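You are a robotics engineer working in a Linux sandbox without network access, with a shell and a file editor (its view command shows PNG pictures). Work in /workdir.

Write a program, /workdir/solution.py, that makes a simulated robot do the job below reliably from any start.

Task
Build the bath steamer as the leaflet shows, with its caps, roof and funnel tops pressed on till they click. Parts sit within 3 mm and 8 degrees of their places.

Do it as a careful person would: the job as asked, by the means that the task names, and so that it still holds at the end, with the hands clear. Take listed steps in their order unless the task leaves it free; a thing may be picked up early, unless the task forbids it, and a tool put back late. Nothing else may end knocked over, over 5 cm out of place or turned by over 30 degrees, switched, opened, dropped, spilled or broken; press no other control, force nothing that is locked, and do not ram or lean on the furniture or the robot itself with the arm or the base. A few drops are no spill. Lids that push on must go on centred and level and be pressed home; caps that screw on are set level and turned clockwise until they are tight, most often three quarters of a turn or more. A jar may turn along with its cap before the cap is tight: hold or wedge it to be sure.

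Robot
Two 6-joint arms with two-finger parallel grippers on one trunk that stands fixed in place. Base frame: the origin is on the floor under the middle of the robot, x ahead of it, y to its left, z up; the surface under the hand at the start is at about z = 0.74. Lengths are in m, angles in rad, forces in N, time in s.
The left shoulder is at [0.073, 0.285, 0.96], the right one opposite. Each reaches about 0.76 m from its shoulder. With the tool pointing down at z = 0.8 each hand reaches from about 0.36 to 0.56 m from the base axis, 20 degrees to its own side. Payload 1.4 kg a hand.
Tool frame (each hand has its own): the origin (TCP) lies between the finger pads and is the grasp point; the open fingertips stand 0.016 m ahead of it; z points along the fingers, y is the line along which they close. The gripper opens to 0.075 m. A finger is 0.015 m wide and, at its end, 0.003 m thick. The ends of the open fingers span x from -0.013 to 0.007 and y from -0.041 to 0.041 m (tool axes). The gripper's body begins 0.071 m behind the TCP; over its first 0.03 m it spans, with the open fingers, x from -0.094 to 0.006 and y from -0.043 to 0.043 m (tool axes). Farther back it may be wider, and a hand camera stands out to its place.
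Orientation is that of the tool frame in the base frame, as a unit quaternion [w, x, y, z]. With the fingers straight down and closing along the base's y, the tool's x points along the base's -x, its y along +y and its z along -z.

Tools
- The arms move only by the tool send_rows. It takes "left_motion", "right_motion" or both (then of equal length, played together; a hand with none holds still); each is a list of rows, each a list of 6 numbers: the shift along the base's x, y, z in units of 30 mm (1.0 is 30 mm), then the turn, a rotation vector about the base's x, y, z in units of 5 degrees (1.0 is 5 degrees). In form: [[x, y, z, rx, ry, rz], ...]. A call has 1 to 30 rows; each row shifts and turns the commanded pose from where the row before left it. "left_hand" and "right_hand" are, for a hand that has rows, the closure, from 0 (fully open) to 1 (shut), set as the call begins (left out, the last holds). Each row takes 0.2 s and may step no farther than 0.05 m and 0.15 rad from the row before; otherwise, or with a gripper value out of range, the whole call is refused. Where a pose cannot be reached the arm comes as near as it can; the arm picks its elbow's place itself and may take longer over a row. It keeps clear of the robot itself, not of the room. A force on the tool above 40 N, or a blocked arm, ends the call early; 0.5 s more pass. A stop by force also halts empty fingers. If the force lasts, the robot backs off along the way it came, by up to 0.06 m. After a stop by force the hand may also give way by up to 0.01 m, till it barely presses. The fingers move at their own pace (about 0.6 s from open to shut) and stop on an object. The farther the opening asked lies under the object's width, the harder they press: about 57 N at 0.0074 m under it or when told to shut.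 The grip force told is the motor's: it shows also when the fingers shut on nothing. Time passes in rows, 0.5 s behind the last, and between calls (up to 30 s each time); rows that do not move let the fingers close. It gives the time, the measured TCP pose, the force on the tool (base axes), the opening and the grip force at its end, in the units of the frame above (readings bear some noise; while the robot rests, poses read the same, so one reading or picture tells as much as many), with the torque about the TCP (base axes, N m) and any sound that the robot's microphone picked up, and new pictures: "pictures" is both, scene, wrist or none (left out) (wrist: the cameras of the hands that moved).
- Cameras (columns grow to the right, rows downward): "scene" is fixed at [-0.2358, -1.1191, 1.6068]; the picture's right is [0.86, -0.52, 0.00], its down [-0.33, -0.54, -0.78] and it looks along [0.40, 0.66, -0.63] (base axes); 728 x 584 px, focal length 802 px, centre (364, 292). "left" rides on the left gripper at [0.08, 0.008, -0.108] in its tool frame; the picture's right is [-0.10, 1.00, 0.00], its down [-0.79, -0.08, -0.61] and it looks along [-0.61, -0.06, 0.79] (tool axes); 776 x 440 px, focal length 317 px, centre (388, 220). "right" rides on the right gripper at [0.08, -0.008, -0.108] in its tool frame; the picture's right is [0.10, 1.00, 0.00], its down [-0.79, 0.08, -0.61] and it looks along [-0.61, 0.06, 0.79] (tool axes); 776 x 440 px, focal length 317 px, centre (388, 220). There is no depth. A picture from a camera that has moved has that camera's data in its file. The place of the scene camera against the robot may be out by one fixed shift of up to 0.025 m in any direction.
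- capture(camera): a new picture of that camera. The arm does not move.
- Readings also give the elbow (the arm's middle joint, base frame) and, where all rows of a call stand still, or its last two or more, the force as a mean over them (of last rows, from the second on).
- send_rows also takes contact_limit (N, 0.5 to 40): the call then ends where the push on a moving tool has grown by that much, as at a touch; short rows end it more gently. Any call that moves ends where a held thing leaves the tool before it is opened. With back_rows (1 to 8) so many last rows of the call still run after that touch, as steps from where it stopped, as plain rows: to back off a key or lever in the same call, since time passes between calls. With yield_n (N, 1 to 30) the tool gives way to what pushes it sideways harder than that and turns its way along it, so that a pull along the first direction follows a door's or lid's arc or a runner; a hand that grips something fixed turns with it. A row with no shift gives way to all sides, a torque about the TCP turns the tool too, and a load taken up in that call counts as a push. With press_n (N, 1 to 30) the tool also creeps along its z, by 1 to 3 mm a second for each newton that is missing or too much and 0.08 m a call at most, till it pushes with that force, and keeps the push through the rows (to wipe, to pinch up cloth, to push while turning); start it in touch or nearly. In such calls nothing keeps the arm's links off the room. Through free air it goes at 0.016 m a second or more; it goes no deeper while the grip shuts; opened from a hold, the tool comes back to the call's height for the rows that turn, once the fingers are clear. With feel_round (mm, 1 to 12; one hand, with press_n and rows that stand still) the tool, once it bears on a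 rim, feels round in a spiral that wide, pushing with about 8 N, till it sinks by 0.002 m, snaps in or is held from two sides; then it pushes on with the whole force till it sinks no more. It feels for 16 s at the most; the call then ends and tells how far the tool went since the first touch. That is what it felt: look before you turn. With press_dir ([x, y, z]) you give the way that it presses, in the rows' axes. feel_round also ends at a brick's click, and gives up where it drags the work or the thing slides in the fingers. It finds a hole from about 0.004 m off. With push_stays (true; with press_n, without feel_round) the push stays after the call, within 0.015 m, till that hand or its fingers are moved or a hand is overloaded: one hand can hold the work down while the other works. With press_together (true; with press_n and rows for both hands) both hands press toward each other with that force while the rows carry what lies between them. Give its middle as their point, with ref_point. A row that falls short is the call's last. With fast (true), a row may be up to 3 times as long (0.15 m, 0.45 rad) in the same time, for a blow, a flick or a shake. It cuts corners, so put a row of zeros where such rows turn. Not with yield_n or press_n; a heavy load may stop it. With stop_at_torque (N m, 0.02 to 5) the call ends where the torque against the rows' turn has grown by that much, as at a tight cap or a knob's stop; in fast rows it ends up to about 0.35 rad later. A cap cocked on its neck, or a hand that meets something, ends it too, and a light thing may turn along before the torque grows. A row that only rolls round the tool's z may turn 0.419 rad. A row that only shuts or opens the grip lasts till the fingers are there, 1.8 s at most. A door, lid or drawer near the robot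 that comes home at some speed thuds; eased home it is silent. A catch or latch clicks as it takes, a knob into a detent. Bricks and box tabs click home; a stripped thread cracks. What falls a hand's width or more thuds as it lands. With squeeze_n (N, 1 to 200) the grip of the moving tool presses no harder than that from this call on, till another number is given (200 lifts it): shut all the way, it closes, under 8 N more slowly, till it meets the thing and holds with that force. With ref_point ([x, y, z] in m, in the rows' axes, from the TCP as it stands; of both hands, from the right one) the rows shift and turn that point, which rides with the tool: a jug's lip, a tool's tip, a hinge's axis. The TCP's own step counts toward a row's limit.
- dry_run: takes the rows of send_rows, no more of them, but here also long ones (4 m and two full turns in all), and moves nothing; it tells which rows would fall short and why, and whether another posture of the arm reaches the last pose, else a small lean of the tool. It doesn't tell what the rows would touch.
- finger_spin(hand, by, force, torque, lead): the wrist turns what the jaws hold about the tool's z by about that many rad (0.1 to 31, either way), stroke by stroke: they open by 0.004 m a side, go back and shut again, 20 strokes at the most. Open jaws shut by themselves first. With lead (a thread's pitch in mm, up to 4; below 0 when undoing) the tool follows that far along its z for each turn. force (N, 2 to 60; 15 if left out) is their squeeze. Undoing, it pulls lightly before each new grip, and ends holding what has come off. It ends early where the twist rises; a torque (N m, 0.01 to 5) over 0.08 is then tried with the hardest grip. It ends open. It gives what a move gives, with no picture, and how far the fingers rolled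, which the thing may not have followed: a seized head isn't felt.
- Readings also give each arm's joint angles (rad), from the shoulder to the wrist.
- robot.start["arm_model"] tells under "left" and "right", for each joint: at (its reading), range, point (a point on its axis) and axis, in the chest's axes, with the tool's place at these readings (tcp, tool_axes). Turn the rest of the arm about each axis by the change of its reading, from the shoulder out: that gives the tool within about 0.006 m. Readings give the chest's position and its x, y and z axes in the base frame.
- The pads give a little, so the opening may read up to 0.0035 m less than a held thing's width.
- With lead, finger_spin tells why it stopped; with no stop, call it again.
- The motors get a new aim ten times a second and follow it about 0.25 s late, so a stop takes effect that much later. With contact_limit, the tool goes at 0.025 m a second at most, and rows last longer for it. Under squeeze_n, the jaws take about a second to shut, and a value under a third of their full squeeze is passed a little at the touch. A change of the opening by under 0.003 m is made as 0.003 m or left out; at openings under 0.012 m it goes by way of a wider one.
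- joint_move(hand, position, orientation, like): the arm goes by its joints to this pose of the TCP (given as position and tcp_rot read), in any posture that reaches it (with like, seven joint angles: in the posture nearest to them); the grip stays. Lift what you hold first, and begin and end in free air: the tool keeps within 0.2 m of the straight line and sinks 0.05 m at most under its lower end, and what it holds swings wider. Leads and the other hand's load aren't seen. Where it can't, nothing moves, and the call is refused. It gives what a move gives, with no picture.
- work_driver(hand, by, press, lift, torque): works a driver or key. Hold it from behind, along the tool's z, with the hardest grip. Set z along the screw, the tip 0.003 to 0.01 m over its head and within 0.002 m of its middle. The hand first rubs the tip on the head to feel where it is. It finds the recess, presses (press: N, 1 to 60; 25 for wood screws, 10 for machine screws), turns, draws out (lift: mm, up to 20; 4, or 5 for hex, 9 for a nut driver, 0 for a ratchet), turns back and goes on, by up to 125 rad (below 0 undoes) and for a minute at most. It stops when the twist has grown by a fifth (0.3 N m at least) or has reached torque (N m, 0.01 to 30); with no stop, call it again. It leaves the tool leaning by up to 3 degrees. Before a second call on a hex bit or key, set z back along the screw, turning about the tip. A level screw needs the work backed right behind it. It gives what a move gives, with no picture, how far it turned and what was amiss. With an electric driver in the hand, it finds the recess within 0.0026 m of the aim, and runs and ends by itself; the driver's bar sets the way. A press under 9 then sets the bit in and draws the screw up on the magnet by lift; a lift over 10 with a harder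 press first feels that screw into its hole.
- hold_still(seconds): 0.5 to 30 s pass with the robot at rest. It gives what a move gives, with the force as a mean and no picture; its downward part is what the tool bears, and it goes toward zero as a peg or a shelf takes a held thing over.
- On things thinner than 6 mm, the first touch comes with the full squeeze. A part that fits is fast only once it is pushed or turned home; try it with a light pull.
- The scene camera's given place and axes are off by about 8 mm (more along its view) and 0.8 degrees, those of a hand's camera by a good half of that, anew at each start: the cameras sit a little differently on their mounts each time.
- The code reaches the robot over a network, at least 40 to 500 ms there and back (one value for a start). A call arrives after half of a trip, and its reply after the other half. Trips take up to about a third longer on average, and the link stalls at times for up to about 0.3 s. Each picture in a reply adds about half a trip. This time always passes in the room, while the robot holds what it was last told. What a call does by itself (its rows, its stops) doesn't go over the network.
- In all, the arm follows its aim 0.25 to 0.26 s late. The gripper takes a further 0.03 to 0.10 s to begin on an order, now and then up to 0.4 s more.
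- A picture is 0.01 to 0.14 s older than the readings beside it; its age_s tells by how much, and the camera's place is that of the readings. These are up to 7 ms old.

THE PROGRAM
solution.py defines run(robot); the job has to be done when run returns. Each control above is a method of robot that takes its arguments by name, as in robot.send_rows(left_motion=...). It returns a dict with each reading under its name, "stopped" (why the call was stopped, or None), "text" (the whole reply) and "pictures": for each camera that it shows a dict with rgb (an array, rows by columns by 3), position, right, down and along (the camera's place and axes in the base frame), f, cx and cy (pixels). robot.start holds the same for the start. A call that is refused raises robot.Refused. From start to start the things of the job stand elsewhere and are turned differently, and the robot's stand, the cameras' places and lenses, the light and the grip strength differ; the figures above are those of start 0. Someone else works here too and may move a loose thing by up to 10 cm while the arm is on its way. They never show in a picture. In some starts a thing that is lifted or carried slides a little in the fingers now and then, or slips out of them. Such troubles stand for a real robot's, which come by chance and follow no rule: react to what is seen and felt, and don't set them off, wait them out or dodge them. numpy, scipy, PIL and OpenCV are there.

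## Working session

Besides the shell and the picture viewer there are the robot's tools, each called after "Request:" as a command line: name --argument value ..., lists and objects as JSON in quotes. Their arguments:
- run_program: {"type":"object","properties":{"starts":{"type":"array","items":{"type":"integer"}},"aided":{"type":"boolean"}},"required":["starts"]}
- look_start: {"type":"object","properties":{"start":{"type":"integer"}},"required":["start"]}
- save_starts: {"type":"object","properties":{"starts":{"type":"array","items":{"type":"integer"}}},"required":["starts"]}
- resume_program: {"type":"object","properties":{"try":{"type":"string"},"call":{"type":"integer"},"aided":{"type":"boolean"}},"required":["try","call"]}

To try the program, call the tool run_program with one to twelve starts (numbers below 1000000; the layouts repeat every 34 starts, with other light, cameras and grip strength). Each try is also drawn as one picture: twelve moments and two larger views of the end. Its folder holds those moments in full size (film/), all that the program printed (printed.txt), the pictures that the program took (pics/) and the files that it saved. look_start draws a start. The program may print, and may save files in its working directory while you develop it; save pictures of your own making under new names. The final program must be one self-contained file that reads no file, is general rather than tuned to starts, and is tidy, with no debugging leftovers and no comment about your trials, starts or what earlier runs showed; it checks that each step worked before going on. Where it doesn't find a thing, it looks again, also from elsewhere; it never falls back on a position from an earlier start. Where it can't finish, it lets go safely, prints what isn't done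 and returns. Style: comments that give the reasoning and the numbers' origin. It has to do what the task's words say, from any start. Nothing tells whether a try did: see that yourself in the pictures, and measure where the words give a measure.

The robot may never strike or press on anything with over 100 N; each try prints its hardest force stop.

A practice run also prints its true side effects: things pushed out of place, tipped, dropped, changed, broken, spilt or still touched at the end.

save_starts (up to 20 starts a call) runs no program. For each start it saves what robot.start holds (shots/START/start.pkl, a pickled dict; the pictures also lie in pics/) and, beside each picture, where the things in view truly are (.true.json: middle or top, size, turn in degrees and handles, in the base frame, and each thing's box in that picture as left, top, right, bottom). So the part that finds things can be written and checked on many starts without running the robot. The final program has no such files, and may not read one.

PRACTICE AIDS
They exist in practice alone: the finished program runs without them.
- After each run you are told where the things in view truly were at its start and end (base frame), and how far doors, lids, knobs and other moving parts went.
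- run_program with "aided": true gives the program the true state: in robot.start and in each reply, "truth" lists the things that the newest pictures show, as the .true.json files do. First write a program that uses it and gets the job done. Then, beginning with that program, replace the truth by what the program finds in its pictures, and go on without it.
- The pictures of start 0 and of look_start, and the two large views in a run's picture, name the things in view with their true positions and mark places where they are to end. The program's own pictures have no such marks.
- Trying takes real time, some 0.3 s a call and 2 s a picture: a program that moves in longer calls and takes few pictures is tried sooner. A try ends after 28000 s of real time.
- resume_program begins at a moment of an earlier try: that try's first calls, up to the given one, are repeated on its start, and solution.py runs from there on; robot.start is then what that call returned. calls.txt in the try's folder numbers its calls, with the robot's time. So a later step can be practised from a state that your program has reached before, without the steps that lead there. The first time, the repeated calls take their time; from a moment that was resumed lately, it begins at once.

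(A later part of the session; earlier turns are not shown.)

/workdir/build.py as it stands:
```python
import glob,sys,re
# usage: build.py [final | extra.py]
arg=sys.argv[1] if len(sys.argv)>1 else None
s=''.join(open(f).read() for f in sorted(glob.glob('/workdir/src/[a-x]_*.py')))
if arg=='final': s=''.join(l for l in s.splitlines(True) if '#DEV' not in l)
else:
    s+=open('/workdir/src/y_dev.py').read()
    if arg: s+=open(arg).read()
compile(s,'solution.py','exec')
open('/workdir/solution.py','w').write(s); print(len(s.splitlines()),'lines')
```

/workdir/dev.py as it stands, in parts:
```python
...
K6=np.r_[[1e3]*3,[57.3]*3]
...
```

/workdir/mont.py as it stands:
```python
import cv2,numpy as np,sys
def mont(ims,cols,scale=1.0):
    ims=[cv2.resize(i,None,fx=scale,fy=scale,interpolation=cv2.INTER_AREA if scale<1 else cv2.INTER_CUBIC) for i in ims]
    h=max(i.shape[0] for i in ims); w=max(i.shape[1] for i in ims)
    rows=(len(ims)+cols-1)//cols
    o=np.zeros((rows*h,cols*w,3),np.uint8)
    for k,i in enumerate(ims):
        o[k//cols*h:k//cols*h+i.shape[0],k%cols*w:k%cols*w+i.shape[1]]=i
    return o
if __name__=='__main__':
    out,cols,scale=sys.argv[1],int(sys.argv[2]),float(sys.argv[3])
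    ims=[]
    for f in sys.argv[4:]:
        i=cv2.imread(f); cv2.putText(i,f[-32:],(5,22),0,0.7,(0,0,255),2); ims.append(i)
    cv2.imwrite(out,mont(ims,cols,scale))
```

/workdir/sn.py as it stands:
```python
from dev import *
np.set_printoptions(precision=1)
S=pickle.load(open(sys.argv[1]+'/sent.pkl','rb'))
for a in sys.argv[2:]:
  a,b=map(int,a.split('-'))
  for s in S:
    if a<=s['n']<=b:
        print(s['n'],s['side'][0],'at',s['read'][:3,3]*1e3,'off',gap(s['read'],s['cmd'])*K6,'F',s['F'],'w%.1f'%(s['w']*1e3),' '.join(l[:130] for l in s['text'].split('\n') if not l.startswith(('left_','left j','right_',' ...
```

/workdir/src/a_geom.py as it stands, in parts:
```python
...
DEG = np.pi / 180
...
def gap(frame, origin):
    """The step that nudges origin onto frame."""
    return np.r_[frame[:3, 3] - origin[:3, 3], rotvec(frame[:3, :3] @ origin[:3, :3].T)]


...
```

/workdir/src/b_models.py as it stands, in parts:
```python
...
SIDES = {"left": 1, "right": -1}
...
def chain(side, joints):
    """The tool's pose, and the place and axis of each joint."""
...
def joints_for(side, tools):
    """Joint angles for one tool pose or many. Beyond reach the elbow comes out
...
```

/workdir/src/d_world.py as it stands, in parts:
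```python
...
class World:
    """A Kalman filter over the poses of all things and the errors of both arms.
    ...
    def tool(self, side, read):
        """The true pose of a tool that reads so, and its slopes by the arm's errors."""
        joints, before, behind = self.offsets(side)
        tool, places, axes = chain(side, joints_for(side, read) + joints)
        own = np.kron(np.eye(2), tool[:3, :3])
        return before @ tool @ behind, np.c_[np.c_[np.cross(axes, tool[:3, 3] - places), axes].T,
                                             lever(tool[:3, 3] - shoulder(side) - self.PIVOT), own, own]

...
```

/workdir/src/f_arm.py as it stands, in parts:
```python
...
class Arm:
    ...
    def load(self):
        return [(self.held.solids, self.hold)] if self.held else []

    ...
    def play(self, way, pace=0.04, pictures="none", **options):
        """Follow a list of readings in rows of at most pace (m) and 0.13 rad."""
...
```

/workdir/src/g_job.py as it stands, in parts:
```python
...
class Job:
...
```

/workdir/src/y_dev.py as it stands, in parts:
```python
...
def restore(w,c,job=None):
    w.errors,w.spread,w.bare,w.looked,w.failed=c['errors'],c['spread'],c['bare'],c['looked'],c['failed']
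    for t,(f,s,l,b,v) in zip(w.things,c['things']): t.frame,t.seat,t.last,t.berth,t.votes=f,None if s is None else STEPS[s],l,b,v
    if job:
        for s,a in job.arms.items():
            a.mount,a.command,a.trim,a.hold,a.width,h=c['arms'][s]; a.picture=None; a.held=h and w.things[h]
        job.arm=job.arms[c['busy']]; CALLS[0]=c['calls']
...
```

Request:
resume_program --try "013_start3" --call 75

```text
start 3: the program ran to its end; ended at 200 s after 12 calls; force stops 0; side effects: ut boat bearing1 is still touched; picture: runs/017_start3/film.png
truly, at the start (base frame, m): steamer hull middle [0.512, -0.226, 0.806], turned -91.0 degrees; paddle wheel middle [0.508, 0.043, 0.766], turned -158.0 degrees; saloon middle [0.651, 0.09, 0.755], turned 179.0 degrees; upper deck middle [0.374, 0.149, 0.753], turned -120.0 degrees; wheelhouse middle [0.306, -0.075, 0.757], turned -37.0 degrees; lifebuoy middle [0.316, -0.291, 0.745], turned -64.0 degrees; red funnel ring middle [0.548, -0.557, 0.748], turned -85.0 degrees; blue funnel ring middle [0.481, -0.462, 0.748], turned -18.0 degrees; white funnel ring middle [0.488, -0.624, 0.748], turned -141.0 degrees; white funnel ring middle [0.325, -0.638, 0.748], turned -68.0 degrees; blue funnel ring middle [0.406, -0.198, 0.748], turned -56.0 degrees; red funnel ring middle [0.417, -0.635, 0.748], turned 174.0 degrees; toy captain middle [0.416, -0.443, 0.763], turned 21.0 degrees; toy sailor middle [0.346, -0.537, 0.763], turned -169.0 degrees; mast middle [0.368, -0.262, 0.788], turned -77.0 degrees; bearing cap middle [0.383, -0.074, 0.746], turned 180.0 degrees
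truly, at the end (base frame, m): steamer hull middle [0.509, -0.225, 0.806], turned -92.0 degrees; paddle wheel middle [0.515, -0.074, 0.78], turned -92.0 degrees; saloon middle [0.651, 0.09, 0.755], turned 179.0 degrees; upper deck middle [0.374, 0.149, 0.753], turned -120.0 degrees; wheelhouse middle [0.306, -0.075, 0.757], turned -37.0 degrees; lifebuoy middle [0.316, -0.291, 0.745], turned -64.0 degrees; red funnel ring middle [0.548, -0.557, 0.748], turned -85.0 degrees; blue funnel ring middle [0.481, -0.462, 0.748], turned -18.0 degrees; white funnel ring middle [0.488, -0.624, 0.748], turned -141.0 degrees; white funnel ring middle [0.325, -0.638, 0.748], turned -68.0 degrees; blue funnel ring middle [0.406, -0.198, 0.748], turned -56.0 degrees; red funnel ring middle [0.417, -0.635, 0.748], turned 174.0 degrees; toy captain middle [0.416, -0.443, 0.763], turned 21.0 degrees; toy sailor middle [0.346, -0.537, 0.763], turned -169.0 degrees; mast middle [0.368, -0.262, 0.788], turned -77.0 degrees; bearing cap middle [0.553, -0.075, 0.792], turned -118.0 degrees
0.04 [0.99 0.98 1.11] [0.99 0.99 1.11] [ 0.  1.  0. -0. -0. -0.] [-0.8 -0.4 -0.4] [-0.02, 0.01, 0.01] []
0.08 [0.97 0.86 1.26] [0.96 0.87 1.24] [ 1.  1.  2. -0. -0.  0.] [-0.2 -0.6 -0.9] [-0.03, -0.03, 0.01] []
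0.1 [0.97 0.78 1.34] [0.96 0.78 1.32] [ 3.  2.  4. -0. -1.  0.] [-4.5  0.8 -0.2] [-0.06, -0.05, 0.04] []
0.11 [0.98 0.72 1.38] [0.96 0.74 1.37] [ 1.  2.  4. -0. -1.  0.] [-3.2  1.7 -1.5] [-0.02, -0.05, 0.02] []
0.12 [0.99 0.66 1.43] [0.97 0.68 1.38] [11. -2.  5. -1. -3.  0.] [-6.2  2.  -0.9] [-0.07, -0.18, 0.03] []
0.13 [1.01 0.59 1.49] [1.01 0.58 1.34] [36. -9. 10. -3. -9.  0.] [-6.4  3.1 -3.6] [-0.18, -0.57, 0.02] []
0.14 [1.04 0.48 1.56] [1.03 0.51 1.31] [ 52. -14.   9.  -4. -13.   0.] [-1.3  0.8 -3.7] [-0.23, -0.77, 0.02] []
the left arm stopped: out of reach
0.15 [1.14 0.24 1.7 ] [1.03 0.5  1.32] [ 53. -14.  -0.  -4. -13.   0.] [ 0.3  0.8 -2. ] [-0.26, -0.78, -0.01] ['row 1 (row 1: joint 4 at its end (1 is at the shoulder); short by 0.011 m and 0.0 rad)']
the left arm stopped: out of reach
0.16 [1.13 0.24 1.72] [1.01 0.52 1.31] [ 51. -13.  -3.  -4. -13.   0.] [-4.6  1.  -3.9] [-0.2, -0.8, -0.02] ['row 1 (row 1: joint 4 at its end (1 is at the shoulder); short by 0.006 m and 0.0 rad)']
0.13 [1.01 0.59 1.49] [0.98 0.73 1.37] [  3.   1. -18.  -0.  -1.   0.] [ 5.  -2.7  0.5] [-0.02, -0.1, 0.0] []
0.1 [0.97 0.78 1.34] [0.97 0.85 1.26] [  1.   2. -15.  -0.  -0.   0.] [ 4.6 -2.6  0.3] [-0.02, 0.01, 0.02] []
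0.07 [0.97 0.9  1.22] [0.98 0.95 1.15] [  2.   2. -15.  -0.  -0.   0.] [ 1.7 -0.5 -0.1] [-0.01, 0.05, 0.02] []
```

```bash
cd /workdir && ls runs/017_start3/pics runs/017_start3/film; python3 mont.py v/m.png 2 1 runs/017_start3/pics/*scene.png
```

```text
runs/017_start3/film:
00_0s.png
01_14s.png
02_27s.png
03_45s.png
04_75s.png
05_87s.png
06_102s.png
07_120s.png
08_139s.png
09_167s.png
10_188s.png
11_200s.png

runs/017_start3/pics:
107_scene.json
107_scene.png
```

View /workdir/v/m.png

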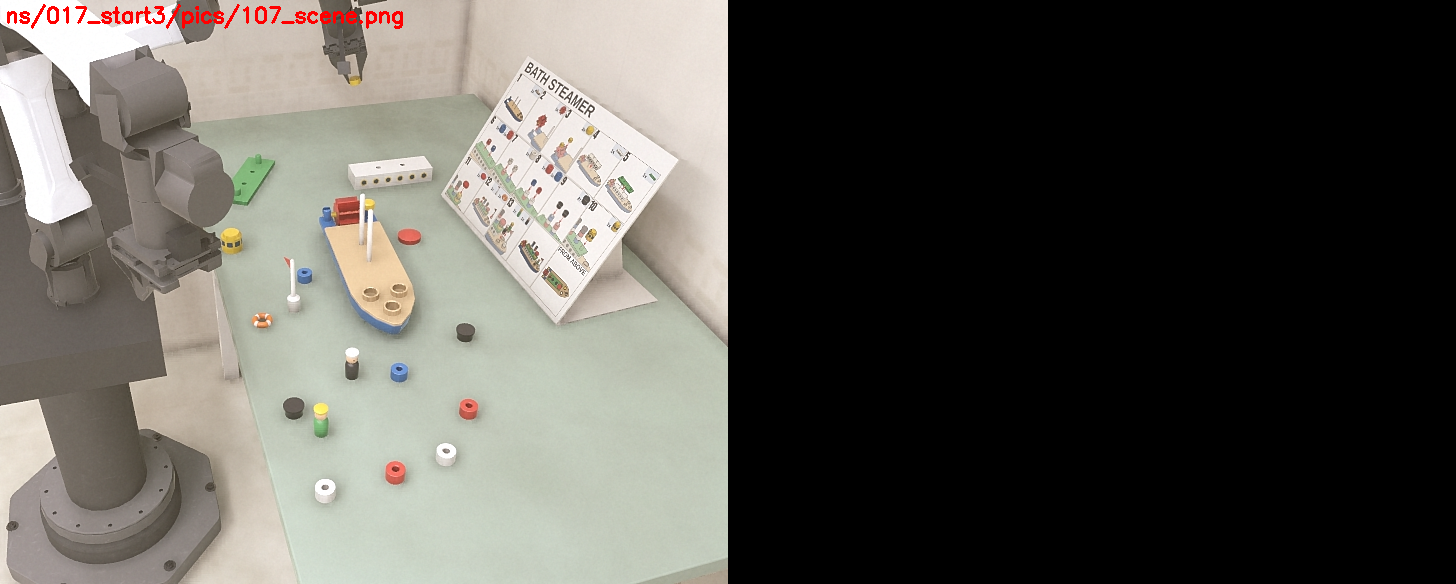

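```bash
cd /workdir && cat > x1.py <<'E'
def _run(robot):
    job=Job(robot); np.set_printoptions(precision=2)
    for side,L in (('right',((-.7,1.,.55,1.57,0),(-.7,1.,.55,2.06,1.66),(-.7,.1,1.5,1.57,0))),('left',((.29,.1,1.5,1.57,0),(.29,.1,1.5,2.06,1.66),(.29,1.,.55,1.57,0),(.29,1.,.55,2.06,1.66),(.8,1.,.55,2.06,1.66),(.8,1.,.55,1.57,0),(.54,.72,.95,1.57,0),(.54,.72,.95,1.67,2.)))):
        arm=job.arms[side]; q0=joints_for(side,arm.command)
        for j1,j2,j3,j5,j6 in L:
            out=[]
            for j4 in (1.35,1.52):
                q=np.array([j1,j2,j3,j4,j5,j6])
                try: arm.play([chain(side,j)[0] for j in np.linspace(q0,q,3+int(abs(q-q0).max()/.1))[1:]]+[chain(side,q)[0]],opening=.02)
                except Trouble as t: out.append(str(t)[:80])
                q0=q; out.append(str(joints_for(side,arm.read)[1:4]))
            print(side,q,*out,arm.force,arm.reply[side+'_torque'])
E
python3 build.py x1.py
```

```text
1777 lines
```

Request:
run_program --starts '[3]' --aided true

```text
start 3: the program ran to its end; ended at 62 s after 22 calls; force stops 0; side effects: none; picture: runs/018_start3/film.png
truly, at the start (base frame, m): steamer hull middle [0.512, -0.226, 0.806], turned -91.0 degrees; paddle wheel middle [0.508, 0.043, 0.766], turned -158.0 degrees; saloon middle [0.651, 0.09, 0.755], turned 179.0 degrees; upper deck middle [0.374, 0.149, 0.753], turned -120.0 degrees; wheelhouse middle [0.306, -0.075, 0.757], turned -37.0 degrees; lifebuoy middle [0.316, -0.291, 0.745], turned -64.0 degrees; red funnel ring middle [0.548, -0.557, 0.748], turned -85.0 degrees; blue funnel ring middle [0.481, -0.462, 0.748], turned -18.0 degrees; white funnel ring middle [0.488, -0.624, 0.748], turned -141.0 degrees; white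 funnel ring middle [0.325, -0.638, 0.748], turned -68.0 degrees; blue funnel ring middle [0.406, -0.198, 0.748], turned -56.0 degrees; red funnel ring middle [0.417, -0.635, 0.748], turned 174.0 degrees; toy captain middle [0.416, -0.443, 0.763], turned 21.0 degrees; toy sailor middle [0.346, -0.537, 0.763], turned -169.0 degrees; mast middle [0.368, -0.262, 0.788], turned -77.0 degrees; bearing cap middle [0.383, -0.074, 0.746], turned 180.0 degrees
truly, at the end (base frame, m): steamer hull middle [0.512, -0.226, 0.806], turned -91.0 degrees; paddle wheel middle [0.508, 0.043, 0.766], turned -158.0 degrees; saloon middle [0.651, 0.09, 0.755], turned 179.0 degrees; upper deck middle [0.374, 0.149, 0.753], turned -120.0 degrees; wheelhouse middle [0.306, -0.075, 0.757], turned -37.0 degrees; lifebuoy middle [0.316, -0.291, 0.745], turned -64.0 degrees; red funnel ring middle [0.548, -0.557, 0.748], turned -85.0 degrees; blue funnel ring middle [0.481, -0.462, 0.748], turned -18.0 degrees; white funnel ring middle [0.488, -0.624, 0.748], turned -141.0 degrees; white funnel ring middle [0.325, -0.638, 0.748], turned -68.0 degrees; blue funnel ring middle [0.406, -0.198, 0.748], turned -56.0 degrees; red funnel ring middle [0.417, -0.635, 0.748], turned 174.0 degrees; toy captain middle [0.416, -0.443, 0.763], turned 21.0 degrees; toy sailor middle [0.346, -0.537, 0.763], turned -169.0 degrees; mast middle [0.368, -0.262, 0.788], turned -77.0 degrees; bearing cap middle [0.383, -0.074, 0.746], turned 180.0 degrees
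right [-0.7   1.    0.55  1.52  1.57  0.  ] [1.   0.55 1.35] [1.01 0.53 1.51] [-3.5  3.  -1.1] [-0.04, -0.06, 0.02]
right [-0.7   1.    0.55  1.52  2.06  1.66] [0.99 0.57 1.33] [0.99 0.57 1.5 ] [-2.9  1.9 -1.8] [-0.04, -0.01, 0.02]
right [-0.7   0.1   1.5   1.52  1.57  0.  ] [0.11 1.49 1.35] [0.1  1.5  1.51] [ 1.2 -0.2  1.2] [0.02, 0.0, -0.02]
left [0.29 0.1  1.5  1.52 1.57 0.  ] [0.1  1.51 1.35] [0.1  1.51 1.5 ] [ 2.2 -1.1  0.8] [0.0, -0.02, 0.02]
left [0.29 0.1  1.5  1.52 2.06 1.66] [0.1  1.5  1.36] [0.1  1.5  1.51] [ 0.2  0.6 -1.4] [-0.02, -0.04, 0.03]
left [0.29 1.   0.55 1.52 1.57 0.  ] [0.99 0.57 1.31] [0.99 0.57 1.33] [ 1.4 -0.4 -1.8] [-0.18, -0.64, 0.02]
left [0.29 1.   0.55 1.52 2.06 1.66] [1.01 0.52 1.31] [1.02 0.52 1.33] [ 2.8 -0.9 -1.8] [-0.24, -0.7, -0.02]
left [0.8  1.   0.55 1.52 2.06 1.66] [0.99 0.57 1.34] [1.02 0.52 1.4 ] [ 2.2 -1.4 -0.7] [-0.31, -0.31, 0.01]
left [0.8  1.   0.55 1.52 1.57 0.  ] [1.01 0.53 1.36] [0.99 0.57 1.39] [ 1.3 -2.2 -0.8] [-0.36, -0.32, -0.01]
left [0.54 0.72 0.95 1.52 1.57 0.  ] [0.72 0.96 1.34] [0.72 0.95 1.44] [-4.1  2.5 -3.4] [-0.18, -0.23, -0.04]
left [0.54 0.72 0.95 1.52 1.67 2.  ] [0.72 0.95 1.35] [0.72 0.96 1.44] [ 0.8 -0.7 -0.4] [-0.1, -0.19, 0.0]
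```

```bash
cd /workdir && python3 - <<'E'
from dev import *
np.set_printoptions(precision=2)
W=World(); restore(W,pickle.load(open('runs/013_start3/c0174.pkl','rb')))
for q in ([.29,.99,.57,1.32,1.57,0],[.8,.99,.57,1.38,1.57,0],[.54,.72,.95,1.44,1.57,0],[.29,.1,1.5,1.5,1.57,0]):
    r=chain('left',np.array(q))[0]; t=W.tool('left',r)[0]
    print(q,joints_for('left',t),gap(t,r)*K6)
for st in (0,1,2,3):
    W=World(); restore(W,pickle.load(open(sorted(glob.glob(f'runs/013_start{st}/c0*.pkl'))[-1],'rb')))
    for s in SIDES:
        e=W.errors[s].reshape(4,6); print(st,s,e[0]/DEG,e[1]*K6,e[2]*K6)
E
```

```text
[0.29, 0.99, 0.57, 1.32, 1.57, 0] [ 0.27  1.07  0.43  1.47  1.55 -0.04] [-13.6   12.74  -5.72   0.82   5.56  -1.16]
[0.8, 0.99, 0.57, 1.38, 1.57, 0] [ 0.78  1.04  0.51  1.5   1.56 -0.04] [-5.86 20.78 -4.83  3.68  4.27 -1.09]
[0.54, 0.72, 0.95, 1.44, 1.57, 0] [ 0.52  0.76  0.91  1.54  1.55 -0.04] [-9.75 15.47 -0.4   1.99  5.29 -0.95]
[0.29, 0.1, 1.5, 1.5, 1.57, 0] [ 0.26  0.13  1.48  1.58  1.55 -0.04] [-12.74   9.5    0.31   0.44   5.67  -0.97]
0 left [ 0.23  0.78 -0.15  1.7  -1.96 -1.25] [ 6.29  1.73 -1.17  0.29 -0.41 -0.18] [ 1.26  0.24 -3.29  0.25 -0.08  0.01]
0 right [-0.15  1.01  0.36  2.78  1.06  0.06] [ 2.3  -1.28 -0.75  0.26 -1.03 -0.01] [ 0.4   0.01 -5.01 -0.1  -0.04  0.  ]
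1 left [-1.93  0.71 -0.31 -0.96 -5.5  -1.98] [-17.41   5.21   1.52   0.36  -0.87   0.61] [ 0.46  0.18 -0.88  0.04  0.06  0.02]
1 right [0.66 0.67 0.05 3.15 1.81 4.37] [12.61  0.46 -5.2  -0.21 -0.66  0.27] [ 1.93  0.28 -6.76 -0.1  -0.2   0.04]
2 left [ 0.57  1.16 -0.47  1.15  1.2   0.2 ] [ 3.03 -0.5   1.84  0.17 -0.78 -0.23] [ 1.74  0.27 -2.03  0.24  0.1  -0.01]
2 right [ 0.04  1.15  0.12  1.3   1.13 -2.  ] [ 0.95  2.21  1.1   0.3  -1.12 -0.09] [ 0.39 -0.01 -4.12  0.01 -0.   -0.02]
3 left [-0.79  1.16 -0.48  5.3  -0.85 -1.5 ] [ 3.09  1.83 -3.87 -0.3  -0.75  0.26] [ 0.55 -0.55 -3.3   0.15  0.11  0.02]
3 right [ 0.61  1.38 -0.3   1.54  0.17  2.37] [-2.03 -3.16  1.9   0.18 -1.07  0.42] [ 0.42 -0.03 -2.86  0.08  0.06  0.02]
```

```bash
cd /workdir && python3 mont.py v/m.png 3 0.42 runs/013_start0/l0382.jpg runs/013_start2/l0408.jpg runs/013_start3/l0488.jpg runs/013_start0/l0420.jpg runs/013_start0/l0444.jpg runs/013_start1/l0064.jpg; python3 sn.py runs/013_start0 419-425;  sed -n '/True call 373/,/True call 394/p' runs/013_start0/log.txt | cut -c1-150
```

```text
419 r at [ 468.4 -353.2  852.7] off [-13.2  12.4   0.2  -1.5   3.7  -0.2] F [0.3 1.  1.2] w45.4 
420 r at [ 468.5 -356.1  778.5] off [-13.4  11.3  -1.7  -1.8   3.8  -0.5] F [ 1.5 -0.4 -0.6] w45.4 
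421 r at [ 468.6 -356.2  772.2] off [-13.2  11.3  -0.3  -1.8   3.8  -0.6] F [-1.5  0.5  0.5] w45.4 
422 r at [ 476.2 -362.6  759.5] off [-14.   11.1  -0.4  -1.8   3.9  -0.5] F [-2.3  1.2  0.7] w45.4 
423 r at [ 478.7 -364.5  759.6] off [-15.1  11.7  -0.3  -1.6   4.   -0.4] F [-1.9  0.5  0.8] w45.4 
424 r at [ 479.1 -365.1  759.3] off [-14.7  12.5  -0.4  -1.5   4.   -0.4] F [-2.6  1.3  1.6] w45.4 
425 r at [ 479.5 -365.9  759.2] off [-14.3  12.7  -0.5  -1.4   3.8  -0.4] F [-2.8  0.4  3.1] w45.4 
mast right 0.63 True call 373 [8, 8]
  at [ 0.8 -0.8 -0.2 -0.1  0.2  0.5] [-0.1 -0.3  3.4]
  width 18.70 19.60 [ 0.8 -1.5  4.3]
  hold 0.37 [ 2.4  0.3 -4.5  3.5 -4.2  0.2]
  look 381 mast:0.37
  hold 0.50 [ 2.   0.7 -3.9  3.4 -0.8 -0.2]
  look 382 mast:0.50 hull:0.00
lost hull
TROUBLE 382 the hull isn't where it was
  hold 0.59 [-0.3 -0.7  0.6  0.9  0.3 -0.6]
  hold 0.61 [-0.4 -0.1  0.7  0.3  0.3 -0.3]
  sits [-1.4 -2.2  0.1 -0.  -0.1 -0.9] 0
found hull 0.70 [ 355.1 -212.4  740. ] 1.00
mast right 0.63 True call 394 [8, 8]
```

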